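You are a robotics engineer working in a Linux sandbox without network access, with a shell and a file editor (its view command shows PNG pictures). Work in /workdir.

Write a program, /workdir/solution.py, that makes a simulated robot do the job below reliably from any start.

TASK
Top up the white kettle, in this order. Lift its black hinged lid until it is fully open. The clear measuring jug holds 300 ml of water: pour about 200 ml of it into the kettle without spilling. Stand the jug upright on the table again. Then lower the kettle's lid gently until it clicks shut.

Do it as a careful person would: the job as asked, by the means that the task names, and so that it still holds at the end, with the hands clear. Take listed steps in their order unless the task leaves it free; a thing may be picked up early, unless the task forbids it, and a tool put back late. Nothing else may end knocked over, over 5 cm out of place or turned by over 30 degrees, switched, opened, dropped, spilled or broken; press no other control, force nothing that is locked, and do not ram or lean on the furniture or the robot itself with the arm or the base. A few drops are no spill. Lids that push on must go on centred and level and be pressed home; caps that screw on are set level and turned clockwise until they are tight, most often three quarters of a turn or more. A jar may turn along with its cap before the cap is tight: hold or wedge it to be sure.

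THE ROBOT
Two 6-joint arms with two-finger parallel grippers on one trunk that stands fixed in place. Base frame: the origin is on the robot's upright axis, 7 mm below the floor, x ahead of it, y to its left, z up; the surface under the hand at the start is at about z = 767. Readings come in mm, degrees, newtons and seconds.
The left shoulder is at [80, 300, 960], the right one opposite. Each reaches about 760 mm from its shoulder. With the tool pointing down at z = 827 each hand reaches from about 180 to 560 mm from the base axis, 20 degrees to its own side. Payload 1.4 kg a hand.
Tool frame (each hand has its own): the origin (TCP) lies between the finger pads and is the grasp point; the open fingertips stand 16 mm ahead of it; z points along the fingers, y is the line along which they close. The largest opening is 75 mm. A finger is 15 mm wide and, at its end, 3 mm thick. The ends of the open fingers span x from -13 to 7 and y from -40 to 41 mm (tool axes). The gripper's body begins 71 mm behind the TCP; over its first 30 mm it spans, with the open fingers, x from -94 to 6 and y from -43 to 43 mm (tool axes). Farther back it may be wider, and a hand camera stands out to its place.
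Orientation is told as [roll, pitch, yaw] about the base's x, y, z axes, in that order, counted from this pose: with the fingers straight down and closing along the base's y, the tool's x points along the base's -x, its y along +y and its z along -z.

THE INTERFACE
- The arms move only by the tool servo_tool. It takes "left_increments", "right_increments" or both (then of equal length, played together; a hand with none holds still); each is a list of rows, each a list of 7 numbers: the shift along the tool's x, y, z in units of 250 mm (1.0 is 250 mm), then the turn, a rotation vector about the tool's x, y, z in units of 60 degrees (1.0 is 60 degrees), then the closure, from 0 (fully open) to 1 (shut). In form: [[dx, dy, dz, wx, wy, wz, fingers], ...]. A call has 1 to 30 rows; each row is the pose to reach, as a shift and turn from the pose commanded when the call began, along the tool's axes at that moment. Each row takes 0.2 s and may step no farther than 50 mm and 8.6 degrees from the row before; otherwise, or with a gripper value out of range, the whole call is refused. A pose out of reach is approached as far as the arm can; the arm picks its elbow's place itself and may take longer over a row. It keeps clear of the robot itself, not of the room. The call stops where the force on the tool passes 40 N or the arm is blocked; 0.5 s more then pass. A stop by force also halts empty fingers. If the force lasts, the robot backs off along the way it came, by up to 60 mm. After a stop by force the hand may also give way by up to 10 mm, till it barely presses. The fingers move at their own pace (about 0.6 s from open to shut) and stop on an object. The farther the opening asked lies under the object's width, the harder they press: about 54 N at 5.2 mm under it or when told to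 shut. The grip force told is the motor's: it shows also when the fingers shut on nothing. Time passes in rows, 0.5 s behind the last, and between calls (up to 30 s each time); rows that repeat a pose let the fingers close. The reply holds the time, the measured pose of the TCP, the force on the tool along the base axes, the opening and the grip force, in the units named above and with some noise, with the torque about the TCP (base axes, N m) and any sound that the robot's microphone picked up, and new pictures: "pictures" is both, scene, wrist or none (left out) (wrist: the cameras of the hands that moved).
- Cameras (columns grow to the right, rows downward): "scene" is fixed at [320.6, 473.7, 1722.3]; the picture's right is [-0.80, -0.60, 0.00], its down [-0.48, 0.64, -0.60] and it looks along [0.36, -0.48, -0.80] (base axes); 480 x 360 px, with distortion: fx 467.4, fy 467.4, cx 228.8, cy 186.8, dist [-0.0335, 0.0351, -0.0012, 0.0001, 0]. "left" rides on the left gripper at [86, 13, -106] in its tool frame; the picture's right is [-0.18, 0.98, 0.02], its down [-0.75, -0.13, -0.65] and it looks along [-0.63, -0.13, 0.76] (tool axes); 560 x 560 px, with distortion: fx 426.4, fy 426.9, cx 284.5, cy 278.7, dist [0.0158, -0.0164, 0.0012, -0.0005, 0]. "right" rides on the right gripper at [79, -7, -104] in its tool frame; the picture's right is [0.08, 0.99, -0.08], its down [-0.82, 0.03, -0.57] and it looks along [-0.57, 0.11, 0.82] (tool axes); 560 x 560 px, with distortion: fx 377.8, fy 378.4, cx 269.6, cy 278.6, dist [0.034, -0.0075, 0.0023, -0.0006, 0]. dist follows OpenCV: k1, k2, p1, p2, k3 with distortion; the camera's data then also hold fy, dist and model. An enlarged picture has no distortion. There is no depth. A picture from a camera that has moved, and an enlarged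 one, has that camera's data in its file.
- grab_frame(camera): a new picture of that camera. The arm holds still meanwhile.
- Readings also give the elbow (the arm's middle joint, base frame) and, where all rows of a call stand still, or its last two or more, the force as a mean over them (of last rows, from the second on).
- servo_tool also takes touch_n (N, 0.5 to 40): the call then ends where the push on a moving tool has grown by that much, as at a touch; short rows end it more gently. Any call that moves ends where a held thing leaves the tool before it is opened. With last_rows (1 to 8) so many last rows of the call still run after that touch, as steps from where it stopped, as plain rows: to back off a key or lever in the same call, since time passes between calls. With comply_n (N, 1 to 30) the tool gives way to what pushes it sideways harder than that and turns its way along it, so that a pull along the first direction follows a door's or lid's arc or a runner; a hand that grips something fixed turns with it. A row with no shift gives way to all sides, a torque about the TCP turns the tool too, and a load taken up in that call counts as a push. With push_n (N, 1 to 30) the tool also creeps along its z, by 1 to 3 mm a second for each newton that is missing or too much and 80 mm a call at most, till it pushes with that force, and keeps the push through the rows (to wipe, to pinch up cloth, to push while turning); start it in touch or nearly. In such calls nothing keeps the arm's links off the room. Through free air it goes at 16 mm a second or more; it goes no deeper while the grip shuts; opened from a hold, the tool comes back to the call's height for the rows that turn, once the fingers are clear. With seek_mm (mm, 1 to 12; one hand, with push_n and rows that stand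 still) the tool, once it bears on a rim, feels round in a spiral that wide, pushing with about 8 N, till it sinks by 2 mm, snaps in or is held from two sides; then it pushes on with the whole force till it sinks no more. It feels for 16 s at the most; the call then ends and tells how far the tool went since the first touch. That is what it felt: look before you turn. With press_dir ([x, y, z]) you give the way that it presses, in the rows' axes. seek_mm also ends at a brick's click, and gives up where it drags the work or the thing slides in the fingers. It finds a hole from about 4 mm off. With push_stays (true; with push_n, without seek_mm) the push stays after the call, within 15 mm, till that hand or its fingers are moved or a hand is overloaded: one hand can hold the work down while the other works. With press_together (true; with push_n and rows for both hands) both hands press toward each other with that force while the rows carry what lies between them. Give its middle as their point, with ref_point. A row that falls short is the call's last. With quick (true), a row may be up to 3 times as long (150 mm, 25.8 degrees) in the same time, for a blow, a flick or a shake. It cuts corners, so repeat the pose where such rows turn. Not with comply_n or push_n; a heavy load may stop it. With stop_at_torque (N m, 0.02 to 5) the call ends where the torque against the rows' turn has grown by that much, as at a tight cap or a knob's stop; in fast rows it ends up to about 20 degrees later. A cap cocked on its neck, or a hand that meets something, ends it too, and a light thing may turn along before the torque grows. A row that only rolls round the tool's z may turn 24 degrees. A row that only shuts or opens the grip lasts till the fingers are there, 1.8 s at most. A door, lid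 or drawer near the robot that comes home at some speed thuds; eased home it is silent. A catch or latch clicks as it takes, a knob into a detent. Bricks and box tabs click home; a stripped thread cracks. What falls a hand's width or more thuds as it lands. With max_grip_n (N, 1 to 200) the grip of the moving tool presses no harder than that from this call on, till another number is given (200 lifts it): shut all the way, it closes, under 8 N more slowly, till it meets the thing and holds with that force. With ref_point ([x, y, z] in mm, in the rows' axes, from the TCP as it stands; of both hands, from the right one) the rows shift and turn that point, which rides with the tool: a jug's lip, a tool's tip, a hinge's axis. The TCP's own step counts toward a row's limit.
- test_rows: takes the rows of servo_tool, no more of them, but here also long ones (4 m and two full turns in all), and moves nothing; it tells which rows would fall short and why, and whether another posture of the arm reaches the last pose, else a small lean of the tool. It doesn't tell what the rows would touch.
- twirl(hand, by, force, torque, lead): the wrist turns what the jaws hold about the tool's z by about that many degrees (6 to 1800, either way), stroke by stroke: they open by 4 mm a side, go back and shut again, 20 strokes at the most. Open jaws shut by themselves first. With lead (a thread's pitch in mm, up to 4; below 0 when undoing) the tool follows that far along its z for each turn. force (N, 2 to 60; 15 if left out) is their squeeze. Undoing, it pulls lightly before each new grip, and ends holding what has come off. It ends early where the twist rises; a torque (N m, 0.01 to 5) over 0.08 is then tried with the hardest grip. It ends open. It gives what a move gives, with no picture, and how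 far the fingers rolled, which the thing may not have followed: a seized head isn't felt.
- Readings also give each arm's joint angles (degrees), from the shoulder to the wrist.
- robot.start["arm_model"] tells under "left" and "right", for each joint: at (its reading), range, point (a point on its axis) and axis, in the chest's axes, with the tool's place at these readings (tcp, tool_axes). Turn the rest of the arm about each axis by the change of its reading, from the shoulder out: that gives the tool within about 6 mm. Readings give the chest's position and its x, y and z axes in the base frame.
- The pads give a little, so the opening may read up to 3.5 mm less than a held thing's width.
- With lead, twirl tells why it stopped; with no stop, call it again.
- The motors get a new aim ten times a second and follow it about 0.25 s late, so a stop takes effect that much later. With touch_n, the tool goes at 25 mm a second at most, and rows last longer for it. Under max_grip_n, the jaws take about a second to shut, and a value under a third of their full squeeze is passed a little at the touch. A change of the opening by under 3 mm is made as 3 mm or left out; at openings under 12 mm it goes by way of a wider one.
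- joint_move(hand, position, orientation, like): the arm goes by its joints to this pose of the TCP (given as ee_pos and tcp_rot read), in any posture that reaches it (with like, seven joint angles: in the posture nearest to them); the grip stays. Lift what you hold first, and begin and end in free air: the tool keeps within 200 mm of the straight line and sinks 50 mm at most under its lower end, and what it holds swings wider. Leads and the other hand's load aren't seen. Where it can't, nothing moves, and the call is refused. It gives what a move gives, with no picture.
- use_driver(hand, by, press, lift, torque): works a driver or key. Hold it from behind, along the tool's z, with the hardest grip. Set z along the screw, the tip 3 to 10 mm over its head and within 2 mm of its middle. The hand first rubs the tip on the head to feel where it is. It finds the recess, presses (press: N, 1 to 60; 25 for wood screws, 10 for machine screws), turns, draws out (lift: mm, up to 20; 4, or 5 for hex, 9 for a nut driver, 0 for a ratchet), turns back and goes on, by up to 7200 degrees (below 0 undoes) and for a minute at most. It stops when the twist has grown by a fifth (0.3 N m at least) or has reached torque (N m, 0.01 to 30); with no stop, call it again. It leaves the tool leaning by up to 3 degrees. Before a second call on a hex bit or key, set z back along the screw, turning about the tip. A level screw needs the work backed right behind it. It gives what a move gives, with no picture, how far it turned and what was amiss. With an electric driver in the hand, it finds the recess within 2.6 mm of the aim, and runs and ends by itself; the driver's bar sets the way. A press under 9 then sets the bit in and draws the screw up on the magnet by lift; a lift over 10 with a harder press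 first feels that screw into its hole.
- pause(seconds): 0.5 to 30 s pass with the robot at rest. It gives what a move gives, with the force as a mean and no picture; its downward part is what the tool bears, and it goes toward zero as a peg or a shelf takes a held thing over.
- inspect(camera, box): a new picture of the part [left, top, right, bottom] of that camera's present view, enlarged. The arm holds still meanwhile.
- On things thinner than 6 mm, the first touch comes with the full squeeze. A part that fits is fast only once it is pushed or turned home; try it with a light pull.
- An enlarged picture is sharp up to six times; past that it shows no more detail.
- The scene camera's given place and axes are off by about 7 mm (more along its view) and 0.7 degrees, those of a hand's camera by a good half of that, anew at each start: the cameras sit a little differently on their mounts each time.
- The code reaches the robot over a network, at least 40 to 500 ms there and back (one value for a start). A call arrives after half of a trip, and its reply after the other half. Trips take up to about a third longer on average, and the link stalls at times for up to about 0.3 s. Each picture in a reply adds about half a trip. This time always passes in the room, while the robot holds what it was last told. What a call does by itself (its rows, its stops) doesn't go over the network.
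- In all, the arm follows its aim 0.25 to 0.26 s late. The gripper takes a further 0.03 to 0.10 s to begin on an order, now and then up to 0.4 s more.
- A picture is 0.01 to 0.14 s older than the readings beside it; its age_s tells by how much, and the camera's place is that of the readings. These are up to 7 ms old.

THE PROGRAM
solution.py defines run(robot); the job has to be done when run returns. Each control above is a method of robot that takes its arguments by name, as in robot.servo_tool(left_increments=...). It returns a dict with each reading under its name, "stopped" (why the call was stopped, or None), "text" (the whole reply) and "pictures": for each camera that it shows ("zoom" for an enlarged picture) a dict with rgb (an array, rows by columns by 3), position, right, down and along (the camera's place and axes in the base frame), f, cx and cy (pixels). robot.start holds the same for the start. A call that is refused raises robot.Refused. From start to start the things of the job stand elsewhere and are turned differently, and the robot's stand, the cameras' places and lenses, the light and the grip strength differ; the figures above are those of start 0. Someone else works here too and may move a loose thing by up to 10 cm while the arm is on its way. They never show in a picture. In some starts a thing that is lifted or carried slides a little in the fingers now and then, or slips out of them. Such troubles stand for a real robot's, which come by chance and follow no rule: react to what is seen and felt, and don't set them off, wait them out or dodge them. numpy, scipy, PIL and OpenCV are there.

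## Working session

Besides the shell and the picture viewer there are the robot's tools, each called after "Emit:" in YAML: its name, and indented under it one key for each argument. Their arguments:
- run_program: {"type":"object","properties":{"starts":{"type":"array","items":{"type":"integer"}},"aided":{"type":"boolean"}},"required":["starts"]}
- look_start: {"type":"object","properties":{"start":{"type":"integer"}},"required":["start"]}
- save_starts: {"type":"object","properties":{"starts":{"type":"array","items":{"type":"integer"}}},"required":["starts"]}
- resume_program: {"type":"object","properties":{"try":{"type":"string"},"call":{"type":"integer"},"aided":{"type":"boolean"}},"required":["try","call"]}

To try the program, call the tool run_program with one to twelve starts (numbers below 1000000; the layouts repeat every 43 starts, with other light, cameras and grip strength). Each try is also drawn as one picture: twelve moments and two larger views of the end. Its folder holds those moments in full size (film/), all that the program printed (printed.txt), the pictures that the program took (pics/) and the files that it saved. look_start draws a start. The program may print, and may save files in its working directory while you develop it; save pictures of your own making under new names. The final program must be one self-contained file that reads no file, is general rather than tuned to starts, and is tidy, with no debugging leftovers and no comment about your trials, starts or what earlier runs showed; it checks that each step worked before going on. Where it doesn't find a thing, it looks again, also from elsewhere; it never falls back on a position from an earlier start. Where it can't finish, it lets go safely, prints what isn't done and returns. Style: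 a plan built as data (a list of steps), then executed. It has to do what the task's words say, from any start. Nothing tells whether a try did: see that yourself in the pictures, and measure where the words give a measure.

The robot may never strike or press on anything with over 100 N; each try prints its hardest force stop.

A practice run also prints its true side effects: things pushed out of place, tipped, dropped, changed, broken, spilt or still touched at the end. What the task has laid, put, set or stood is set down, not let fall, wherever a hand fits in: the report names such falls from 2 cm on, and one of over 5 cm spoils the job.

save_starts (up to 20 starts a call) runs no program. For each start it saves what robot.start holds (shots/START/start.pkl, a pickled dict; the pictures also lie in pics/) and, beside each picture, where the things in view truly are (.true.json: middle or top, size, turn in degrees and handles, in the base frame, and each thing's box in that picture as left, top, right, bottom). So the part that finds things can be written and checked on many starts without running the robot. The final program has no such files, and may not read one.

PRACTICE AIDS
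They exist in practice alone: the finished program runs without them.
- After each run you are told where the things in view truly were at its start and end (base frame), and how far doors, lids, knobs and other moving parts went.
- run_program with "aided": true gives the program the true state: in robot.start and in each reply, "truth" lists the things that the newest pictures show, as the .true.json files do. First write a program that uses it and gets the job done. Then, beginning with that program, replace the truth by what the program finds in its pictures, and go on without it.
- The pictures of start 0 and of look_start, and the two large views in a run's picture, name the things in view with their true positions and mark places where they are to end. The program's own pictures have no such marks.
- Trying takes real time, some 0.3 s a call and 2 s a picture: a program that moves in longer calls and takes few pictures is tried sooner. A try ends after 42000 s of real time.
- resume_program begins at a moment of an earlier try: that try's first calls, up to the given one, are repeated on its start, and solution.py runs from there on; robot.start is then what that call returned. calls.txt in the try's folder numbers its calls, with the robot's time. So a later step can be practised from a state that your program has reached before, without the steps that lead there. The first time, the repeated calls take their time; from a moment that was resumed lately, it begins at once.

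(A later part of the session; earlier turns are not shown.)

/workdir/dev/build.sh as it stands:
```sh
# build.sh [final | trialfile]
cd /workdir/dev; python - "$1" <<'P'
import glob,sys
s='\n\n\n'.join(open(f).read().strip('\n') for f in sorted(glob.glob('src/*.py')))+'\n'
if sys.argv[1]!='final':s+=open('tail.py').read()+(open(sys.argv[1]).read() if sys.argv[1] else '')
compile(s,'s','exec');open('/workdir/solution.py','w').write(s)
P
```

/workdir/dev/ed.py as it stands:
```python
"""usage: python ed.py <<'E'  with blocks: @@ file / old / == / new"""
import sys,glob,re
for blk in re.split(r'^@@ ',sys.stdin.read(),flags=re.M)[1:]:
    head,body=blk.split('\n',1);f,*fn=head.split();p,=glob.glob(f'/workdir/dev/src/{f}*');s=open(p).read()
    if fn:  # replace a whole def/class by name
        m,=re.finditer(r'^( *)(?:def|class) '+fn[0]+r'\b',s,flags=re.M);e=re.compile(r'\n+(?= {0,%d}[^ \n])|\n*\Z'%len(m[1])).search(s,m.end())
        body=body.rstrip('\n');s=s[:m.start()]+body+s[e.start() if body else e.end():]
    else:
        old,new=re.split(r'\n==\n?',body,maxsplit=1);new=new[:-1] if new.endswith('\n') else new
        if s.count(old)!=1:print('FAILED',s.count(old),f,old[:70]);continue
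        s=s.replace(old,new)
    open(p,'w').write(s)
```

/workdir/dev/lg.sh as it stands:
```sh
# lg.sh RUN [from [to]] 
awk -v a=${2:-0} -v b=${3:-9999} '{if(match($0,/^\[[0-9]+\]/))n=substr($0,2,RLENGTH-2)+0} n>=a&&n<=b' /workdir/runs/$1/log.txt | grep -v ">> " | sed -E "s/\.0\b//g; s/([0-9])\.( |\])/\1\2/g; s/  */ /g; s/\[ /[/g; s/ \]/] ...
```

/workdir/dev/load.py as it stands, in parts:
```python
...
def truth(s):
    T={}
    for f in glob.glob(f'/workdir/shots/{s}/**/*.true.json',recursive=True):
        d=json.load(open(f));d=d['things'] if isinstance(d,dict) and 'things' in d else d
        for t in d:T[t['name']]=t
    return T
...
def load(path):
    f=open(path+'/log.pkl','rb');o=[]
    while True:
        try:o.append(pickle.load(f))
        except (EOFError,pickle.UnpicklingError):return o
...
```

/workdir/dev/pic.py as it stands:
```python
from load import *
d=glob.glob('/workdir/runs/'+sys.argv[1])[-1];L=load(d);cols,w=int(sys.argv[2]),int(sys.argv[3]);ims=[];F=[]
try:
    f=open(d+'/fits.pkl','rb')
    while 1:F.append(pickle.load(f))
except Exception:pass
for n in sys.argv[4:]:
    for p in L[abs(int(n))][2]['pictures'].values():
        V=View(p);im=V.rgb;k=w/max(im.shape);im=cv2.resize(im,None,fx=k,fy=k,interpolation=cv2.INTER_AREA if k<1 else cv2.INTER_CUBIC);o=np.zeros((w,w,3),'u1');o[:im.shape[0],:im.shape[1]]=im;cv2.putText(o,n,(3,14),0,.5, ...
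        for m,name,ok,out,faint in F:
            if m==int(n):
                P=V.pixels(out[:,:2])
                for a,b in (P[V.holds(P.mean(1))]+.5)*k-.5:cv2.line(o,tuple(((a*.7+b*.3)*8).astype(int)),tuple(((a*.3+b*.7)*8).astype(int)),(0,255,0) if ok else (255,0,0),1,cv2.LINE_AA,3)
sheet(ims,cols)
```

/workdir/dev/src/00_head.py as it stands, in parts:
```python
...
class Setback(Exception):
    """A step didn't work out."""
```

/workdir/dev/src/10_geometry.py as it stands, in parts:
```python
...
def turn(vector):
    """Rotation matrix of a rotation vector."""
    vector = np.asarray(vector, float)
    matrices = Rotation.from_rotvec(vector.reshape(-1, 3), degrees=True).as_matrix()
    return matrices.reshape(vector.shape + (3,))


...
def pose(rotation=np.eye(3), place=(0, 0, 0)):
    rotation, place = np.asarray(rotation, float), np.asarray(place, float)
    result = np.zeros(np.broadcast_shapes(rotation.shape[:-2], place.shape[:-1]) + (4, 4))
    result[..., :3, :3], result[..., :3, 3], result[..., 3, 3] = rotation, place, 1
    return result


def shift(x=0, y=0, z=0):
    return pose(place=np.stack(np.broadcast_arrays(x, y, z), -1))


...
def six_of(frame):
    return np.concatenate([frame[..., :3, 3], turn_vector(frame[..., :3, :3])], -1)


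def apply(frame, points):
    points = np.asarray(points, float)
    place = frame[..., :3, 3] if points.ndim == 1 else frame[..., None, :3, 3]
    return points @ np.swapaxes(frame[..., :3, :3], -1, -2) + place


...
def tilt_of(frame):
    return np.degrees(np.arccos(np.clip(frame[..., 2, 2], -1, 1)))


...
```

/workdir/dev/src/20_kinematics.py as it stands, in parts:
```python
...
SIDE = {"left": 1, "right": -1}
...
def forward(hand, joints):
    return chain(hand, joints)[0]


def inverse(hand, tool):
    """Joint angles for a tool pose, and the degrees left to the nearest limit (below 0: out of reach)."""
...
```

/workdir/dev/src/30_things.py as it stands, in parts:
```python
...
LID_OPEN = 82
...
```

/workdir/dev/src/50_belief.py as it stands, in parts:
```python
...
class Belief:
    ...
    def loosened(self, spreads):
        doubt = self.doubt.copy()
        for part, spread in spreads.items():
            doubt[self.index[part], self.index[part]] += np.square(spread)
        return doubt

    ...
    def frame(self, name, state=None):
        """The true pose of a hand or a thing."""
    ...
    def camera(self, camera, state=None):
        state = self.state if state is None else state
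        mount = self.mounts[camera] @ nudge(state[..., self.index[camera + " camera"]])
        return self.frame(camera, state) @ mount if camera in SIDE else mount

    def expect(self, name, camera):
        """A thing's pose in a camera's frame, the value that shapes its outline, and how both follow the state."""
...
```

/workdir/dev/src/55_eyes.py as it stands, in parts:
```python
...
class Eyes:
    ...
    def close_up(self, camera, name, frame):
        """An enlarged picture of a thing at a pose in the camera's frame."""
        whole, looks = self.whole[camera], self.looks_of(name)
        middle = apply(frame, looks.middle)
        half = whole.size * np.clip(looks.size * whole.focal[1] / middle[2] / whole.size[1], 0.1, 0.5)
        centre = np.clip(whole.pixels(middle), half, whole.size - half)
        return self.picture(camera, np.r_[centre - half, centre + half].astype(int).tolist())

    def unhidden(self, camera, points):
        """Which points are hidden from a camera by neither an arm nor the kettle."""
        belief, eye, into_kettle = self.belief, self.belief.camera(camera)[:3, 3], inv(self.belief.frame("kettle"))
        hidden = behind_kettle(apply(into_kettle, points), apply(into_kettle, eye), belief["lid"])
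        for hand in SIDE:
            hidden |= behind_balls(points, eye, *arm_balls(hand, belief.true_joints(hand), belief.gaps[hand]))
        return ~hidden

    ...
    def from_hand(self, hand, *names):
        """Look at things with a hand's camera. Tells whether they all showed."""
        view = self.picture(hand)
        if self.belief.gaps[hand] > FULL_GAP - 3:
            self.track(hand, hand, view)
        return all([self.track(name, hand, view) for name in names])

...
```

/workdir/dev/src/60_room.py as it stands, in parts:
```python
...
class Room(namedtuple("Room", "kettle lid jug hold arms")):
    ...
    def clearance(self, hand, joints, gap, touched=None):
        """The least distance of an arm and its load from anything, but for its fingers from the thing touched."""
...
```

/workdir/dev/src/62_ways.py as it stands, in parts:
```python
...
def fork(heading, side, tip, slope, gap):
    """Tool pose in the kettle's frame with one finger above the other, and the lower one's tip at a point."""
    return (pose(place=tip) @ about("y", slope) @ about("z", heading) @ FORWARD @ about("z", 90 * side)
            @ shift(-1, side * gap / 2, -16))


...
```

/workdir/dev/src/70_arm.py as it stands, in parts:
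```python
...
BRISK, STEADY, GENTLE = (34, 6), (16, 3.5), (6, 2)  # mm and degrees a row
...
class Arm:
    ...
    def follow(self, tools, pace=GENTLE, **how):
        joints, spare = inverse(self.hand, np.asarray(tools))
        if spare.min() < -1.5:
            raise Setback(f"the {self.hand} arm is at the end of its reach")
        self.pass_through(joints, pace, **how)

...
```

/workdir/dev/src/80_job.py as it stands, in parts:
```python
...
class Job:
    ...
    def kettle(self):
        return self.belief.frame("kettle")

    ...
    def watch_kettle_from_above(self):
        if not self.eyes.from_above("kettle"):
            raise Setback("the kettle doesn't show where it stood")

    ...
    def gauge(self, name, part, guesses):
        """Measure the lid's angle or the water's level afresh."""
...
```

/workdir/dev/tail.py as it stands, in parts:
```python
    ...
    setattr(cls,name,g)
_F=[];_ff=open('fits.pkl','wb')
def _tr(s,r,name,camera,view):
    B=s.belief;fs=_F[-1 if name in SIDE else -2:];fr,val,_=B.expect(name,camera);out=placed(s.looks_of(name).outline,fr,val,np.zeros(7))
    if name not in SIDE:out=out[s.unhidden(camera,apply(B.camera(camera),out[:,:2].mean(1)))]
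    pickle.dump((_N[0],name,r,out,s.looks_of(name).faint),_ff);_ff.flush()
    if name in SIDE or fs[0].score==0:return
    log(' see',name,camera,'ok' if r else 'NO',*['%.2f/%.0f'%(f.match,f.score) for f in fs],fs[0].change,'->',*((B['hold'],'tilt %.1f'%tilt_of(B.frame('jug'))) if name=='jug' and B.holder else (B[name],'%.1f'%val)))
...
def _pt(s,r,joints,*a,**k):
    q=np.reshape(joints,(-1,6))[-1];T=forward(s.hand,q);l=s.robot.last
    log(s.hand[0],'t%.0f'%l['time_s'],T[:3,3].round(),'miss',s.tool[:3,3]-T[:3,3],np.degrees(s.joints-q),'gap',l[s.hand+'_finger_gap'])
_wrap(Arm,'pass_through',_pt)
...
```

View /workdir/dev/a.png

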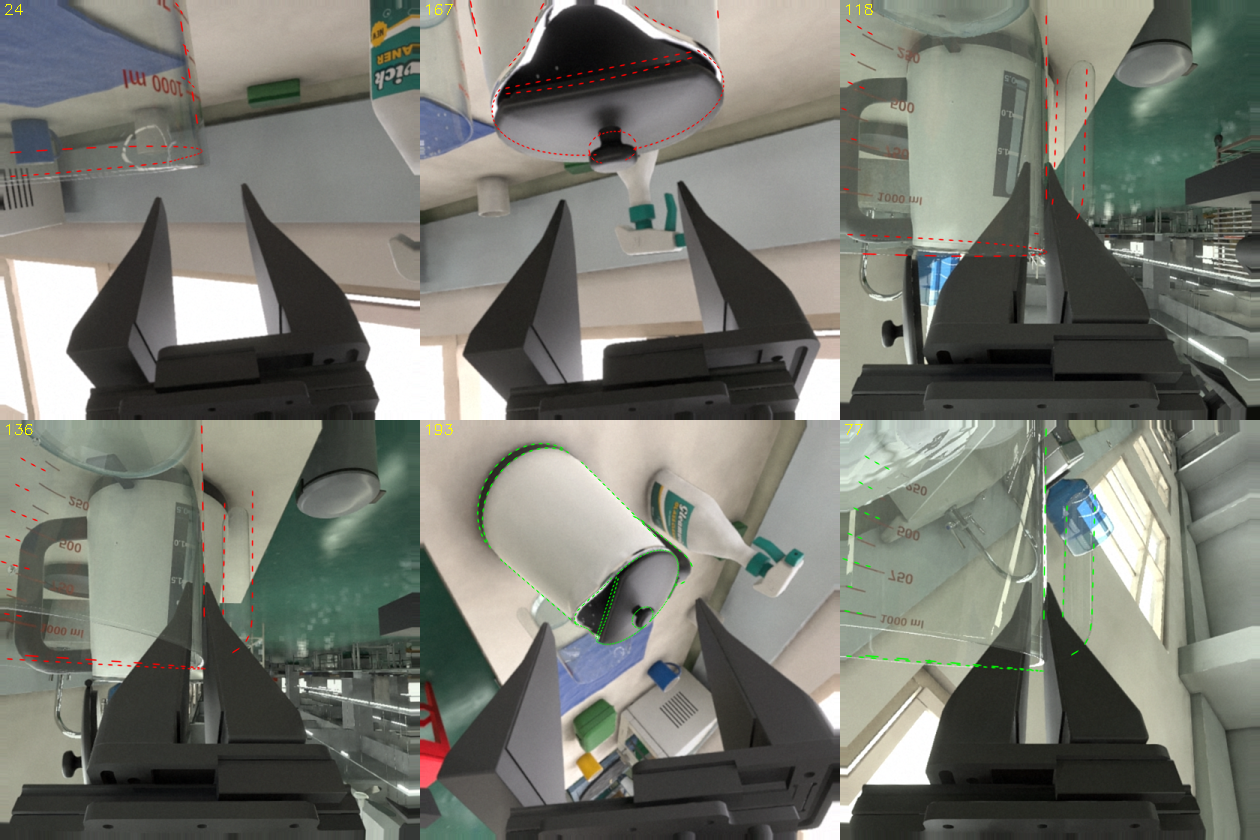

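```bash
cd /workdir/dev && W=150 bash lg.sh 021_start3 20 80 | grep -E "WAY|!!|<< (take|pour)|^[0-9]* l " | tail -22; echo; W=150 bash lg.sh 021_start5 0 50 | grep -v "<< [rfb]"
```

```text
58 WAY the kettle's mouth .6 left [-80]
60 l [691 265 1048] [-1.2 .3 .4] [0 -.3 .2 .1 0 .1] g7.2
64 l [640 221 1079] [.6 .7 -4.7] [0 .5 -.1 .3 .1 .9] g7.2
68 l [638 221 1079] [.3 .6 -4.2] [0 .3 .1 0 .1 .4] g7.2
69 l [638 221 1079] [.3 -1.4 -4.3] [-.1 .3 .3 -.3 -.1 -.5] g7.2
70 l [638 221 1079] [.9 .4 -1.5] [0 .2 .3 -.9 0 .1] g7.2
71 l [615 199 1094] [-.7 1.8 -9.3] [.1 .3 .6 .7 .2 .3] g7.2
72 l [687 266 1049] [1.9 .2 3.3] [0 0 -.1 -.7 -.1 .4] g7.2
72 << pour cpu4 k [593 102 761] -57 m [698 230 883] 43 36 lid 81.9 tab 762.8
73 WAY the table 1 left [array([426., -102., -25])]
73 !! stand_jug Setback('the left arm finds no free way')
74 WAY the table 1 left [array([426., -102., -25])]
74 !! stand_jug Setback('the left arm finds no free way')
74 !! recover Setback('the left arm finds no free way')
75 WAY the table 1 left [array([426., -102., -25])]
75 !! stand_jug Setback('the left arm finds no free way')
75 !! recover Setback('the left arm finds no free way')
76 WAY the table 1 left [array([426., -102., -25])]
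76 !! stand_jug Setback('the left arm finds no free way')
76 !! recover Setback('the left arm finds no free way')
77 WAY the table 1 left [array([426., -102., -25])]
77 !! stand_jug Setback('the left arm finds no free way')

1 l [255 308 1186] [-2.2 -2.4 3.3] [-.6 -.8 0 -.3 -.3 0] g75
2 r [255 -308 1186] [-1.6 -.7 -.1] [.4 -.3 .1 .2 -.5 -.2] g75
4 K scene ok .64/189 .64/189 [5.5 6.7 -21.2 .1 -.2 2.6 -13.6] -> [473.9 318.9 254.6] 1.1
6 jug scene ok .49/103 .49/103 [-.3 1.9 -.4 .1 0 -1 -2.9] -> [519.7 -16.1 167] 39.8
6 WAY the K 2.6 None []
6 << turn_K cpu0 k [498 309 753] -105 m [550 -29 753] 167 lid 0 tab 749
6 WAY the lid 2.6 left [45, -1, 45]
7 l [259 385 989] [0 .4 -2.1] [0 .1 .4 -.6 .2 -.4] g75
8 K scene ok .70/188 .70/188 [.4 .3 -1 0 -.1 0 -.5] -> [474.5 320 254.5] .8
9 K left ok .45/114 .48/124 [14.6 36.1 1.7 2.1 -.7 -.5 -.4] -> [490.3 313 255] .6
10 l [493 362 995] [.3 -.7 .3] [-.1 0 .1 -.2 -.2 0] g75
11 K left ok .25/25 .21/23 [-16.4 7.7 9.9 .8 1.4 1.1 -.6] -> [497 314.5 255.2] .3
12 l [495 349 979] [-.2 -.5 -1.6] [0 .3 .1 0 -.3 0] g75
13 l [496 352 967] [3.7 6.8 15] [.7 -.5 -2 .6 -1.5 .8] g74.7
14 l [491 334 1005] [3.4 9 -3] [.8 .5 -.7 -.5 .7 1.7] g75
15 l [470 254 1056] [5.1 2.2 15.4] [.3 -1.1 -.7 -2.1 -.9 .3] g59.2
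16 l [485 312 1056] [-.7 .6 -.1] [0 0 -.2 .5 .2 .5] g59.2
16 << lift_lid cpu1 k [496 300 753] -104 m [550 -29 753] 167 lid 2.9 tab 742.1
17 l [317 361 1043] [-1.3 -.8 -.8] [-.1 -.2 .3 .1 .2 .1] g74.4
18 K left ok .46/118 .45/118 [8.9 -11.1 -2.2 -1 .3 .9 -.8] -> [493 310.3 256.6] .2
19 K scene ok .62/129 .62/130 [4.8 3.8 0 0 .3 -.9 .7] -> [494.7 305.3 255.8] .6
20 l [322 359 1042] [-2.1 -1.9 -.2] [-.2 -.5 .5 0 .1 .1] g74.4
22 l [319 358 1086] [-.4 -.1 -1.2] [-.2 .1 .1 0 .2 .3] g74.4
23 l [255 308 1186] [-2.3 1.1 -.8] [-.2 -.5 .3 .2 .4 .2] g74.4
25 K scene ok .65/191 .65/191 [-.7 -.6 .2 .4 -.1 -2 -11.5] -> [494.8 305.2 256.1] 3.2
27 jug scene ok .48/100 .48/100 [-.2 1.3 .4 .1 .1 -.3 -.1] -> [546 -21 167.8] 39.9
28 l [355 334 1080] [-.3 -.3 -2] [-.1 .2 .1 .1 0 -.3] g74.4
29 K left ok .47/137 .47/138 [-14.6 -9.4 .2 -1.7 1.6 .5 -9.8] -> [496.5 304.5 256.3] 4.9
30 K scene ok .66/170 .66/171 [.1 .1 0 .4 -.2 -.2 -1.3] -> [496.4 304.6 256.3] 4.1
30 WAY the K 2.2 None []
30 << turn_K cpu0 k [496 300 753] -104 m [550 -29 753] 167 lid 2.9 tab 743.1
30 WAY the lid 1.9 left [40, -1, 45]
31 l [315 361 1037] [-1.7 2.4 -.2] [.3 .6 -.7 1 .7 .4] g74.4
32 K scene ok .64/141 .64/140 [0 -.1 .1 .3 -.2 0 -.7] -> [496.2 304.9 256.3] 3.8
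33 K left ok .47/121 .43/113 [4 -.4 1.7 -.9 -.4 -.1 -1] -> [497.3 305 256.2] 3.4
34 l [500 355 1000] [.5 -1.2 1.1] [-.2 -.2 0 -.2 .1 0] g74.4
35 K left NO .18/20 .21/25 [-.3 5 3.1 1 -.1 -.2 -.3] -> [497.3 305.1 256.2] 3.4
35 !! lift_lid Setback("the K doesn't show where it stood")
35 << lift_lid cpu1 k [496 300 753] -104 m [550 -29 753] 167 lid 2.9 tab 744
36 l [501 354 1001] [.5 .3 .2] [0 -.1 0 -.2 -.1 .4] g74.4
38 l [501 354 1046] [-1.2 -1.1 .5] [-.1 -.4 .5 -.2 0 .1] g74.4
39 l [255 308 1186] [-2.4 .6 .7] [.3 -.2 -.3 .7 -.3 .8] g74.4
41 K scene ok .66/196 .66/196 [-.5 1.8 .1 .3 -.1 -1.8 -11.5] -> [497.2 305.3 256.3] 3.1
43 jug scene ok .47/100 .47/100 [-.4 1 .2 .1 .1 -.1 -.1] -> [549.7 -20.9 167.9] 39.8
44 l [357 334 1083] [-.2 -2 -3.2] [-.3 .3 .3 0 -.1 -.3] g74.4
45 K left ok .48/141 .48/141 [-9.4 -6 .2 -1 .7 .6 -9.6] -> [498 305.3 256.4] 5
46 K scene ok .65/169 .65/170 [.2 .1 0 .3 -.2 -.1 -1.3] -> [497.9 305.3 256.3] 4.2
46 WAY the K 2.2 None []
46 << turn_K cpu0 k [496 300 753] -104 m [550 -29 753] 167 lid 2.9 tab 744.3
46 WAY the lid 1.9 left [40, -1, 45]
47 l [317 361 1039] [-1.6 1.9 -1.9] [.2 .4 -.1 .5 .6 .1] g74.4
48 K scene ok .64/142 .64/141 [.1 -.1 0 .2 -.2 0 -.7] -> [497.8 305.5 256.4] 3.9
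49 K left ok .48/123 .47/123 [3.4 .9 1.7 -.6 -.2 -.1 -1] -> [498.6 305.5 256.4] 3.5
50 l [501 355 1000] [-.2 .2 2.2] [0 -.2 -.2 .2 .2 .2] g74.4
```

```bash
cd /workdir/dev && python - <<'E'
from load import *
print({tuple(truth(s)['kettle'].get('size',[])) for s in range(60)},{tuple(truth(s)['measuring jug'].get('size',[])) for s in range(60)})
L=load('/workdir/runs/021_start5')
for n in range(9,19):print(n,L[n][0],[(t['name'],t.get('now'),t['centre']) for t in L[n][2].get('truth',[]) if t['name'] in('kettle','kettle lid')],L[n][2].get('heard'),L[n][2].get('left_ft_force'))
E
W=150 bash lg.sh 021_start5 50 70| grep -v "<< [rfb]"; python pic.py 021_start5 3 420 9 11 35
```

```text
{(219.0, 156.0, 196.0)} {(173.0, 120.0, 145.0)}
9 grab_frame [('kettle lid', -0.0, [497.0, 306.0, 952.0]), ('kettle', None, [490.0, 279.0, 851.0])] None None
10 servo_tool [('kettle lid', -0.0, [497.0, 306.0, 952.0]), ('kettle', None, [490.0, 279.0, 851.0])] None [-3.8, -2.0, -1.1]
11 grab_frame [('kettle lid', -0.0, [497.0, 306.0, 952.0]), ('kettle', None, [490.0, 279.0, 851.0])] None None
12 servo_tool [('kettle lid', -0.0, [497.0, 306.0, 952.0]), ('kettle', None, [490.0, 279.0, 851.0])] None [3.8, 3.5, 0.7]
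13 servo_tool [('kettle lid', 2.9, [499.0, 304.0, 955.0]), ('kettle', None, [491.0, 277.0, 851.0])] None [-1.4, -2.4, 2.5]
14 servo_tool [('kettle lid', 12.5, [496.0, 298.0, 965.0]), ('kettle', None, [489.0, 272.0, 851.0])] None [1.0, 3.0, 0.1]
15 servo_tool [('kettle lid', 82.0, [483.0, 248.0, 1010.0]), ('kettle', None, [488.0, 269.0, 851.0])] None [3.0, 3.3, 4.6]
16 servo_tool [('kettle lid', 2.9, [495.0, 296.0, 955.0]), ('kettle', None, [488.0, 269.0, 851.0])] None [-2.9, -3.9, -1.3]
17 servo_tool [('kettle lid', 2.9, [495.0, 296.0, 955.0]), ('kettle', None, [488.0, 269.0, 851.0])] None [1.3, 0.4, 1.1]
18 grab_frame [('kettle lid', 2.9, [495.0, 296.0, 955.0]), ('kettle', None, [488.0, 269.0, 851.0])] None None
50 l [501 355 1000] [-.2 .2 2.2] [0 -.2 -.2 .2 .2 .2] g74.4
51 K left ok .20/22 .27/31 [-.2 2.4 3.7 .8 0 .6 -.6] -> [511.2 305.5 256] 3.5
52 l [510 340 983] [-.5 -.5 -2.4] [0 .2 .3 -.1 0 0] g74.4
53 l [511 343 970] [1.5 -.1 16.4] [0 -1 -1.2 .8 -1.6 -.1] g74.1
54 l [506 326 1008] [-.7 .2 -4.3] [.1 0 1 -.8 .1 -.4] g74.4
55 l [486 245 1059] [1.9 8.4 -3.2] [.7 -.1 .1 -.1 1.5 .5] g60.5
56 l [501 303 1059] [-1 -.3 -.2] [-.1 -.1 -.1 .4 .4 .2] g60.5
56 << lift_lid cpu1 k [496 300 753] -104 m [550 -29 753] 167 lid 82 tab 744.9
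57 l [330 361 1039] [-2.2 -.5 -.4] [.2 -.4 .6 0 0 -.5] g74.4
58 K left ok .58/174 .58/176 [3.2 -11.9 .8 .2 0 .7 1] -> [500.7 306.1 256.8] 83
59 K scene ok .59/135 .59/135 [.5 -1.7 -.6 -.1 -.1 -.2 .6] -> [499.2 306 256.6] 83.3
59 WAY the jug 1.1 left [[(-40, 58, -1)]]
60 l [454 -23 923] [-1.6 .2 2.9] [-.1 -.2 -.2 .6 .1 -.3] g74.4
61 jug scene ok .44/90 .43/87 [0 0 .1 .2 0 .1 -.1] -> [552.6 -20.2 168.1] 39.7
62 jug left ok .36/71 .39/76 [-8.2 -6.7 3.8 -.7 -.3 -.1 .5] -> [555.9 -22.2 168.2] 40
63 l [532 31 916] [3.3 -2.2 3.6] [0 -.3 .1 -1.3 .1 .4] g39.7
64 jug left ok .36/22 .38/25 [-1.6 -3.5 1.9 -.8 -.4 -.1 0] -> [556.9 -22.9 168.2] 40
65 l [533 30 874] [.1 .8 1.3] [.1 -.5 .7 -.7 0 .6] g39.7
67 l [533 30 916] [.3 2.2 -3] [.2 .5 -.3 .5 .1 -.3] g9
68 jug left ok .27/22 .26/22 [1.6 -4.2 1.1 -.4 -.4 -1.8 0] -> [1.5 -4 .9 -.4 -.4 -1.8] tilt .7
69 jug scene ok .26/22 .36/38 [1.7 -4.4 1.2 -.3 -.6 -1.3 0] -> [1.7 -4 .8 -.3 -.2 -1.1] tilt .9
69 << take_jug cpu2 k [496 300 753] -104 m [550 -21 792] 171 1 lid 82 tab 744.7
69 WAY the kettle's mouth .4 left [40]
69 !! pour Setback('the left arm finds no free way')
69 << pour cpu5 k [496 300 753] -104 m [550 -21 792] 171 1 lid 82 tab 744.7
70 WAY the table 0 left [array([557., -23., 168])]
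```

View /workdir/dev/a.png

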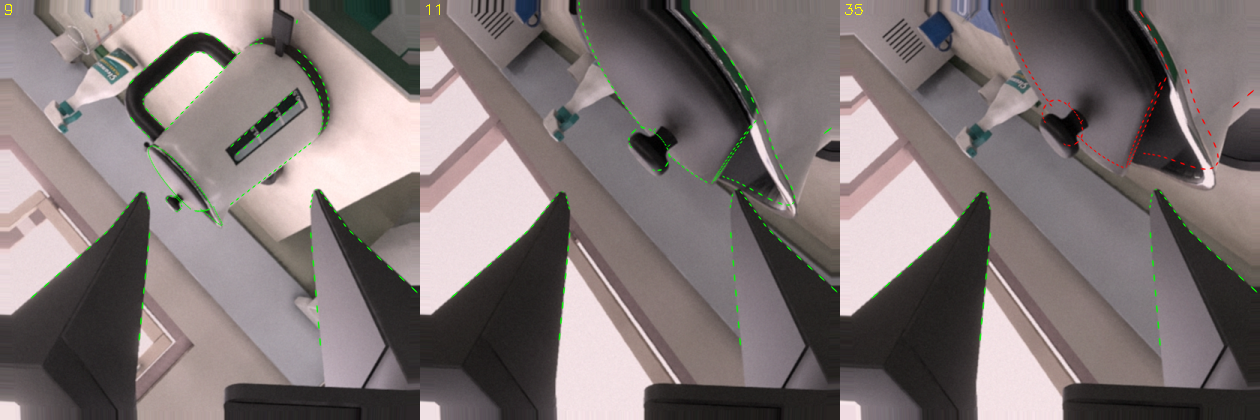

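```bash
cd /workdir/dev && python ed.py <<'E'
@@ 00
from collections import namedtuple
==
from collections import namedtuple
from heapq import heappop, heappush
@@ 60 route
    def route(self, hand, start, end, gap):
        """Joint angles to pass through on a free way, with a carried jug tipped too little to spill."""
        def free(joints):
            tools = forward(hand, joints)
            wanted = np.minimum((least + 0.15 * norm(tools[:, None, :3, 3] - ends[:, :3, 3], axis=-1)).min(1), roomy)
            upright = self.hold is None or tilt_of(tools @ self.hold) < max(tilt_of(ends @ self.hold).max() + 4, 30)
            return upright & (self.clearance(hand, joints, gap) >= wanted)

        least = np.minimum(self.clearance(hand, np.array([start, end]), gap) - 3, 30)
        ends = forward(hand, np.array([start, end]))
        random = np.random.default_rng(0)
        for count, roomy in ((120, 30), (250, 20), (300, 10)):
            aside = random.normal([-30, 0, 50, 0, 0, 0], [70, 70, 60, 8, 8, 18], (3000, 6))
            aside *= random.uniform(0.2, 2.6, (3000, 1))
            tools = forward(hand, start + random.random((3000, 1)) * (end - start))
            stops, spare = inverse(hand, pose(turn(aside[:, 3:]) @ tools[:, :3, :3], tools[:, :3, 3] + aside[:, :3]))
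            way = shortest_way(np.vstack([start, end, stops[(spare > 6) & free(stops)][:count]]), free)
            if way is not None:
                return way
        raise Setback(f"the {hand} arm finds no free way")


def shortest_way(stops, free):
    """The stops on the shortest free way from the first stop (left out) to the second, if there is one."""
    lengths = norm(stops[:, None] - stops, axis=-1) + 0.1 * (1 - np.eye(len(stops)))
    queue, reached = [(0, 0, [0, 0])], set()
    while queue:
        _, length, way = heappop(queue)
        if way[-1] in reached or not free(np.linspace(*stops[way[-2:]], 24)).all():
            continue
        if way[-1] == 1:
            return stops[way[2:]]
        reached.add(way[-1])
        for stop, so_far in enumerate(length + lengths[way[-1]]):
            heappush(queue, (so_far + lengths[stop, 1], so_far, way + [stop]))
    return None
@@ 55
1.1 * fits[0].score + 6)
==
1.1 * fits[0].score + 10)
@@ 55
        held = name == "jug" and belief.holder
        if held == camera:
            doubts.append(belief.loosened({"hold": SLIDE}))
        elif not held and name not in SIDE:
==
        held = name == "jug" and belief.holder
        if held and may_have_slid:
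            doubts.append(belief.loosened({"hold": [8, 8, 8, 6, 6, 6]}))
        elif not held and name not in SIDE:
@@ 55
    def track(self, name, camera, view):
==
    def track(self, name, camera, view, may_have_slid=True):
@@ 55 from_above
    def from_above(self, name, **how):
        """Look at a thing with the scene camera. Tells whether it showed."""
        return self.track(name, "scene", self.close_up("scene", name, self.belief.expect(name, "scene")[0]), **how)
@@ 55
SLIDE = [8, 8, 8, 6, 6, 6]  # so far the jug may slide and swivel in the fingers
LID_GUESSES = np.linspace(1, LID_OPEN, 7)
==
LID_GUESSES = (2, 45, 65, LID_OPEN)
@@ 55
LID_GUESSES, 4)
==
LID_GUESSES, 3)
@@ 80
part, guesses, 4)
==
part, guesses, 3)
@@ 80
        if not seen:
            self.belief.doubt = self.belief.loosened({"hold": SLIDE})
        if not (self.eyes.from_above("jug") or seen):
==
        if not (self.eyes.from_above("jug", may_have_slid=not seen) or seen):
@@ 80 watch
    def watch(self, name):
        """Make sure that a thing is still where it was, and measure it from above and from the hand."""
        before = self.belief.frame(name)
        if not any([self.eyes.from_above(name), self.eyes.from_hand(self.arm.hand, name)]):
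            raise Setback(f"the {name} doesn't show where it stood")
        if (abs(six_of(inv(before) @ self.belief.frame(name))) > [30, 30, 30, 15, 15, 15]).any():
            raise Setback(f"the {name} has moved")
@@ 80 watch_kettle_from_above
@@ 80
        self.eyes.from_above(name)
        self.watch(name)
==
        self.watch(name)
@@ 80
        self.watch_kettle_from_above()
==
        self.watch("kettle")
@@ 80
        self.arm.follow(pose(place=-60 * self.kettle[:3, 0]) @ arc[-1], STEADY)
==
        self.arm.trim = np.zeros(6)
        back = np.array([(0, 0, 2), (-8, 0, 10), (-60, 0, 15)]) @ self.kettle[:3, :3].T
        self.arm.follow(pose(place=back) @ self.arm.tool, (10, 3))
@@ 80
        return self.gauge("kettle", "lid", LID_GUESSES) < (6 if "click" in self.arm.sounds else 1.2)
==
        return self.clicked and self.gauge("kettle", "lid", LID_GUESSES) < 6
@@ 80
        joints, self.arm.sounds = inverse(self.arm.hand, shift(z=-3) @ self.arm.tool)[0], ""
==
        joints = inverse(self.arm.hand, shift(z=-3) @ self.arm.tool)[0]
@@ 80
            if "click" in self.arm.sounds:
==
            if self.clicked:
@@ 80
        way_out = fork(
==
        for arm in self.arms.values():
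            arm.sounds = ""
        way_out = fork(
@@ 80
    @property
    def has_jug(self):
==
    @property
    def clicked(self):
        return any("click" in arm.sounds for arm in self.arms.values())

    @property
    def has_jug(self):
@@ 30
OUTFLOW_RADIUS = 67
==
OUTFLOW_RADIUS = 65
E
python - <<'E'
s=open('/workdir/dev/tail.py').read()
s=s.replace("    if name not in SIDE:out=out[s.unhidden(camera,apply(B.camera(camera),out[:,:2].mean(1)))]\n","    sh=np.s_[:] if name in SIDE else s.unhidden(camera,apply(B.camera(camera),out[:,:2].mean(1)));out=out[sh]\n    pickle.dump((_N[0],name,camera,r,fr,val,sh,B.holder,fs[-1].score),_fg);_fg.flush()\n")
s=s.replace("_ff=open('fits.pkl','wb')","_ff=open('fits.pkl','wb');_fg=open('frames.pkl','wb')").replace("def _tr(s,r,name,camera,view):","def _tr(s,r,name,camera,view,may_have_slid=True):").replace("_F[-1 if name in SIDE else -2:]","_F[-1 if name in SIDE or not may_have_slid else -2:]")
s=s.replace("'gap',l[s.hand+'_finger_gap'])","'gap',l[s.hand+'_finger_gap'],*(['TILT %.1f'%tilt_of(s.belief.frame('jug')),TR['measuring jug']['tilt']] if s.belief.holder and TR else ['lid',TR['kettle lid']['now']] if TR else []))")
open('/workdir/dev/tail.py','w').write(s)
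E
bash build.sh
```

```text
(no output)
```

Emit:
run_program:
  starts: [2,3,4,5,10,11]
  aided: true

```text
start 2: the program ran to its end; ended at 276 s after 167 calls; force stops 0; side effects: jug tipped; spilled 128 ml or g; something was spilt; picture: runs/022_start2/film.png
truly, at the start (base frame, mm): kettle lid middle [574.0, 27.0, 966.0], turned to -0.0 degrees (shut 0.0, open 82.0); measuring jug middle [515.0, -191.0, 839.0], turned 174.0 degrees; kettle middle [599.0, 15.0, 865.0], turned -23.0 degrees; tea table top top [744.0, -523.0, 767.0], turned -5.0 degrees; microfibre cloth middle [649.0, -476.0, 770.0], its own corners [[499.0, -292.0, 771.0], [468.0, -614.0, 772.0], [789.0, -651.0, 770.0], [820.0, -329.0, 770.0]], 100% lying open; kettle base middle [789.0, 279.0, 778.0], turned -118.0 degrees
truly, at the end (base frame, mm): kettle lid middle [620.0, 7.0, 1023.0], turned to 82.0 degrees (shut 0.0, open 82.0); measuring jug middle [557.0, 269.0, 55.0], turned 122.0 degrees; kettle middle [600.0, 15.0, 865.0], turned -23.0 degrees; tea table top top [744.0, -523.0, 767.0], turned -5.0 degrees
truly, parts that move: kettle lid turns from 0 (shut) to 82 (open) degrees: -0 at the start, -0 to 82 on the way, 82 at the end; spray bottle trigger turns from 0 (shut) to 20 (open) degrees: -0 at the start, -0 to -0 on the way, -0 at the end; kettle switch turns from 0 (shut) to 14 (open) degrees: 0 at the start, 0 to 0 on the way, 0 at the end
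pour, and stand the jug: the check doesn't hold yet
pour, and stand the jug: the right arm stopped: stopped in row 7 (right hand): the held thing left the tool; the commanded pose is now the measured one
pour, and stand the jug: the jug is nowhere to be seen
pour, and stand the jug: the jug doesn't show where it stood
Not done: pour, and stand the jug; lower the lid; click the lid shut; leave the kettle turned as it was; take the hands clear

start 3: the program ran to its end; ended at 360 s after 179 calls; force stops 0; side effects: none; picture: runs/022_start3/film.png
truly, at the start (base frame, mm): kettle lid middle [595.0, 100.0, 960.0], turned to -0.0 degrees (shut 0.0, open 82.0); measuring jug middle [463.0, -69.0, 834.0], turned -173.0 degrees; kettle middle [610.0, 76.0, 859.0], turned -57.0 degrees; microfibre cloth middle [340.0, -450.0, 764.0], its own corners [[332.0, -214.0, 765.0], [112.0, -451.0, 766.0], [345.0, -675.0, 764.0], [565.0, -438.0, 764.0]], 100% lying open; kettle switch middle [541.0, 4.0, 783.0], turned to -0.0 degrees (shut 0.0, open 14.0); spray bottle middle [797.0, -272.0, 896.0], turned -176.0 degrees
truly, at the end (base frame, mm): kettle lid middle [595.0, 99.0, 960.0], turned to -0.0 degrees (shut 0.0, open 82.0); measuring jug middle [448.0, -112.0, 834.0], turned -25.0 degrees; kettle middle [610.0, 75.0, 859.0], turned -57.0 degrees
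truly, parts that move: kettle lid turns from 0 (shut) to 82 (open) degrees: -0 at the start, -0 to 82 on the way, -0 at the end; kettle switch turns from 0 (shut) to 14 (open) degrees: -0 at the start, -0 to -0 on the way, 0 at the end; spray bottle trigger turns from 0 (shut) to 20 (open) degrees: -0 at the start, -0 to -0 on the way, -0 at the end
pour, and stand the jug: the check doesn't hold yet
Done: poured 196 of 286 ml.

start 4: the program ran to its end; ended at 235 s after 103 calls; force stops 0; side effects: none; picture: runs/022_start4/film.png
truly, at the start (base frame, mm): kettle lid middle [481.0, 244.0, 959.0], turned to -0.0 degrees (shut 0.0, open 82.0); measuring jug middle [528.0, -30.0, 833.0], turned 149.0 degrees; kettle middle [484.0, 216.0, 859.0], turned -82.0 degrees; kettle switch middle [392.0, 179.0, 783.0], turned to -0.0 degrees (shut 0.0, open 14.0); microfibre cloth middle [697.0, -420.0, 764.0], its own corners [[517.0, -266.0, 764.0], [544.0, -589.0, 766.0], [867.0, -568.0, 764.0], [839.0, -245.0, 764.0]], 100% lying open
truly, at the end (base frame, mm): kettle lid middle [480.0, 243.0, 959.0], turned to -0.0 degrees (shut 0.0, open 82.0); measuring jug middle [531.0, -33.0, 833.0], turned 162.0 degrees; kettle middle [484.0, 215.0, 859.0], turned -82.0 degrees; kettle switch middle [392.0, 178.0, 783.0], turned to 0.0 degrees (shut 0.0, open 14.0)
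truly, parts that move: kettle lid turns from 0 (shut) to 82 (open) degrees: -0 at the start, -0 to 82 on the way, -0 at the end; kettle switch turns from 0 (shut) to 14 (open) degrees: -0 at the start, -0 to -0 on the way, 0 at the end; spray bottle trigger turns from 0 (shut) to 20 (open) degrees: -0 at the start, -0 to -0 on the way, -0 at the end
lift the lid: the check doesn't hold yet
Done: poured 178 of 283 ml.

start 5: the program ran to its end; ended at 361 s after 191 calls; force stops 0; side effects: jug tipped; spilled 135 ml or g; something was spilt; picture: runs/022_start5/film.png
truly, at the start (base frame, mm): kettle lid middle [497.0, 306.0, 952.0], turned to -0.0 degrees (shut 0.0, open 82.0); measuring jug middle [535.0, -26.0, 826.0], turned 167.0 degrees; kettle middle [490.0, 279.0, 851.0], turned -105.0 degrees; tea table top top [801.0, -481.0, 754.0], turned 4.0 degrees; kettle switch middle [390.0, 280.0, 775.0], turned to -0.0 degrees (shut 0.0, open 14.0); microfibre cloth middle [699.0, -449.0, 756.0], its own corners [[522.0, -292.0, 757.0], [543.0, -615.0, 758.0], [866.0, -600.0, 757.0], [845.0, -277.0, 756.0]], 100% lying open; kettle base middle [698.0, 301.0, 765.0], turned -123.0 degrees
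truly, at the end (base frame, mm): kettle lid middle [479.0, 230.0, 1010.0], turned to 81.8 degrees (shut 0.0, open 82.0); measuring jug middle [426.0, 75.0, 802.0], turned -129.0 degrees; kettle middle [483.0, 251.0, 851.0], turned -101.0 degrees; tea table top top [801.0, -481.0, 754.0], turned 4.0 degrees; kettle switch middle [383.0, 246.0, 775.0], turned to 0.0 degrees (shut 0.0, open 14.0)
truly, parts that move: kettle lid turns from 0 (shut) to 82 (open) degrees: -0 at the start, -0 to 82 on the way, 81.8 at the end; kettle switch turns from 0 (shut) to 14 (open) degrees: -0 at the start, -0 to -0 on the way, 0 at the end; spray bottle trigger turns from 0 (shut) to 20 (open) degrees: -0 at the start, -0 to -0 on the way, -0 at the end
lift the lid: the check doesn't hold yet
pour, and stand the jug: the check doesn't hold yet
pour, and stand the jug: the left arm stopped: stopped in row 7 (left hand): the held thing left the tool; the commanded pose is now the measured one
pour, and stand the jug: the jug is nowhere to be seen
pour, and stand the jug: the jug is nowhere to be seen
Not done: pour, and stand the jug; lower the lid; click the lid shut; leave the kettle turned as it was; take the hands clear

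start 10: the program ran to its end; ended at 244 s after 132 calls; force stops 0; side effects: none; picture: runs/022_start10/film.png
truly, at the start (base frame, mm): kettle lid middle [456.0, 14.0, 955.0], turned to -0.0 degrees (shut 0.0, open 82.0); measuring jug middle [537.0, -266.0, 829.0], turned 59.0 degrees; kettle middle [454.0, 42.0, 855.0], turned 95.0 degrees; kettle switch middle [548.0, 75.0, 779.0], turned to -0.0 degrees (shut 0.0, open 14.0); microfibre cloth middle [555.0, -550.0, 760.0], its own corners [[409.0, -364.0, 760.0], [372.0, -685.0, 762.0], [692.0, -729.0, 760.0], [729.0, -407.0, 760.0]], 100% lying open; kettle base middle [712.0, 191.0, 768.0], turned -45.0 degrees; spray bottle middle [737.0, -153.0, 886.0], turned -73.0 degrees
truly, at the end (base frame, mm): kettle lid middle [456.0, 14.0, 955.0], turned to -0.0 degrees (shut 0.0, open 82.0); measuring jug middle [535.0, -282.0, 829.0], turned -20.0 degrees; kettle middle [454.0, 42.0, 855.0], turned 95.0 degrees; tea table top top [649.0, -600.0, 757.0], turned -6.0 degrees
truly, parts that move: kettle lid turns from 0 (shut) to 82 (open) degrees: -0 at the start, -0 to 82 on the way, -0 at the end; kettle switch turns from 0 (shut) to 14 (open) degrees: -0 at the start, -0 to -0 on the way, 0 at the end; spray bottle trigger turns from 0 (shut) to 20 (open) degrees: -0 at the start, -0 to -0 on the way, -0 at the end
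pour, and stand the jug: the check doesn't hold yet
Done: poured 188 of 296 ml.

start 11: the program ran to its end; ended at 190 s after 101 calls; force stops 1, the hardest at 40 N; side effects: jug tipped; spilled 289 ml or g; spilled 8 ml, which were soaked up; something was spilt; picture: runs/022_start11/film.png
truly, at the start (base frame, mm): kettle lid middle [431.0, -111.0, 963.0], turned to -0.0 degrees (shut 0.0, open 82.0); measuring jug middle [281.0, -465.0, 837.0], turned 50.0 degrees; kettle middle [454.0, -96.0, 862.0], turned 35.0 degrees; kettle switch middle [529.0, -161.0, 786.0], turned to -0.0 degrees (shut 0.0, open 14.0); spray bottle middle [523.0, -560.0, 897.0], turned -142.0 degrees; spray bottle trigger middle [551.0, -538.0, 986.0], turned to -0.0 degrees (shut 0.0, open 20.0); kettle base middle [662.0, -180.0, 776.0], turned -105.0 degrees
truly, at the end (base frame, mm): kettle lid middle [472.0, -83.0, 1021.0], turned to 82.0 degrees (shut 0.0, open 82.0); measuring jug middle [320.0, -429.0, 813.0], turned 40.0 degrees; kettle middle [454.0, -96.0, 862.0], turned 35.0 degrees; spray bottle trigger middle [551.0, -538.0, 986.0], turned to -0.0 degrees (shut 0.0, open 20.0)
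truly, parts that move: kettle lid turns from 0 (shut) to 82 (open) degrees: -0 at the start, -0 to 82 on the way, 82 at the end; kettle switch turns from 0 (shut) to 14 (open) degrees: -0 at the start, -0 to -0 on the way, 0 at the end; spray bottle trigger turns from 0 (shut) to 20 (open) degrees: -0 at the start, -0 to -0 on the way, -0 at the end
lift the lid: the kettle doesn't show where it stood
pour, and stand the jug: the right arm stopped: out of reach
pour, and stand the jug: the right arm stopped: stopped in row 7 (right hand): the force on the tool passed its limit at 40 N (the readings are from after the stop); the commanded pose is now the measured one
pour, and stand the jug: the jug isn't in the fingers
pour, and stand the jug: the jug doesn't show where it stood
Not done: pour, and stand the jug; lower the lid; click the lid shut; leave the kettle turned as it was; take the hands clear
```

```bash
cd /workdir/dev && for s in 2 5; do echo == $s; W=170 bash lg.sh 022_start$s | grep -E "WAY the (jug|kettle's)|!!|TILT|EXTRA|<< (take|pour|stand)" | cut -c1-150 | sed -E 's/\] \[[^]]*\] g/] g/' | tail -42; done
```

```text
== 2
22 WAY the jug 2.9 right [[(70, 15, 1)], array([535., -205., 133])]
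31 r [495 -252 931] [1.2 1.5 -4.1] g4.9 TILT .2 0
34 r [480 -220 928] [-2.1 0 -2.5] g4.9 TILT .3 2
37 r [480 -220 904] [.8 -1.7 -1.1] g4.9 TILT .3 1
38 r [480 -220 882] [3.6 -1.1 5.5] g4.9 TILT 1 0
39 r [480 -220 885] [2.8 -1.4 1.4] g4.9 TILT .7 0
40 r [483 -221 887] [.2 -.3 .5] g4.9 TILT .8 0
45 WAY the jug .2 right [[(40, 45, -1)]]
54 r [485 -189 928] [1.1 2.5 -2.7] g6.1 TILT .1 1
56 << take_jug cpu2 k [571 27 767] -23 m [543 -185 801] 139 1 lid 82 tab 765.8
56 WAY the kettle's mouth 0 right [-50]
58 r [478 186 1056] [-1.8 -1.5 4.1] g6.1 TILT 35.2 34
63 r [496 118 1086] [3.2 .1 -5.5] g6.1 TILT 51.1 50
67 r [495 118 1086] [.2 1.1 -5.6] g6.1 TILT 51.2 51
68 r [495 118 1086] [1.5 1.4 -4.2] g6.1 TILT 51.4 51
69 r [495 118 1086] [1.7 1.8 -3.6] g6.1 TILT 51.5 51
70 r [504 85 1100] [-1.5 .1 -3.7] g6 TILT 72 72
71 r [476 184 1055] [-1.5 1.9 6.7] g5.3 TILT 35.7 37
71 << pour cpu2 k [571 27 767] -23 m [507 192 889] 108 37 lid 82 tab 765.6
74 r [484 -187 925] [-1.3 -3.2 -3.7] g5.2 TILT .2 4
77 r [485 -187 902] [-.3 -1.2 -2.7] g5.2 TILT .5 4
78 r [485 -187 902] [-.3 0 -3.4] g5.2 TILT .3 5
79 r [485 -187 880] [4.4 .6 9.7] g5.2 TILT 1.5 5
80 r [485 -187 883] [3.6 .8 6] g5.2 TILT 1.3 5
81 r [488 -187 889] [.3 -1 1.4] g5.2 TILT 1.6 5
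83 << stand_jug cpu1 k [571 27 767] -23 m [546 -180 767] 133 lid 82 tab 766.3
97 WAY the jug .2 right [[(40, 45, -1)]]
107 r [490 -180 928] [.3 -1.2 -2.8] g6.2 TILT .3 0
109 << take_jug cpu2 k [571 27 767] -23 m [549 -178 804] 137 lid 82 tab 766.1
109 WAY the kettle's mouth 0 right [-50]
110 EXTRA {'stopped in row 7 (right hand)': 'the held thing left the tool; the commanded pose is now the measured one'}
110 !! pour Setback('the right arm stopped: stopped in row 7 (right hand): the held thing left the tool; the commanded pose is now the measured one')
110 << pour cpu1 k [571 27 767] -23 m [283 -92 626] 4 113 lid 82 tab 766.1
111 EXTRA {'heard': 'thud'}
147 !! find_things Setback('the jug is nowhere to ben')
147 !! recover Setback('the jug is nowhere to ben')
== 5
46 WAY the jug 1.1 left [[(-40, 58, -1)]]
55 l [531 28 919] [1.1 1.2 -1.4] g8.7 TILT .2 0
57 << take_jug cpu2 k [489 282 753] -101 m [550 -20 791] 173 lid 82 tab 746.8
57 WAY the kettle's mouth .5 left [40]
59 l [459 462 1034] [0 1.7 4.4] g8.7 TILT 35.8 35
64 l [497 400 1048] [-.9 -.1 .2] g8.7 TILT 51.9 54
68 l [497 402 1056] [-.6 .5 -1.7] g8.4 TILT 52.2 52
69 l [497 402 1056] [1.6 .1 1.9] g8.4 TILT 51.5 51
70 l [497 402 1056] [-.2 .4 2] g8.4 TILT 51.5 51
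71 l [511 377 1063] [.3 -3.6 -5.6] g8.4 TILT 71.7 71
72 l [464 460 1031] [-1 -1.7 -2.8] g8.1 TILT 35.1 35
72 << pour cpu5 k [489 282 753] -101 m [416 439 866] 119 35 lid 82 tab 746.7
75 l [537 24 915] [-1.5 -.5 1.7] g8.1 TILT .5 0
78 l [535 25 890] [-2.7 .1 -3.3] g8.1 TILT .4 1
79 l [535 25 890] [-1.8 1.8 -2.2] g8.1 TILT .9 1
80 l [535 25 890] [.2 .4 -.5] g8.1 TILT .7 2
81 l [535 25 868] [4.3 -2.9 8.4] g8.1 TILT 2.2 4
82 l [535 25 871] [4 -2.8 5] g8.1 TILT 1.6 3
83 l [539 22 876] [-.3 -1.3 .8] g8.1 TILT 1.5 3
85 << stand_jug cpu2 k [489 282 753] -101 m [560 -36 753] 169 lid 82 tab 746.5
99 WAY the jug 1.8 left [[(-40, 58, -1)]]
110 l [541 15 916] [-1.3 1.5 -7.8] g8.4 TILT 1.1 1
112 << take_jug cpu2 k [489 282 753] -101 m [561 -28 785] 174 1 lid 82 tab 745.6
112 WAY the kettle's mouth .5 left [30]
113 EXTRA {'stopped in row 7 (left hand)': 'the held thing left the tool; the commanded pose is now the measured one'}
113 !! pour Setback('the left arm stopped: stopped in row 7 (left hand): the held thing left the tool; the commanded pose is now the measured one')
113 << pour cpu3 k [489 282 753] -101 m [465 67 712] -158 47 lid 81.8 tab 745.6
150 !! find_things Setback('the jug is nowhere to ben')
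150 !! recover Setback('the jug is nowhere to ben')
187 !! find_things Setback('the jug is nowhere to ben')
187 !! recover Setback('the jug is nowhere to ben')
```

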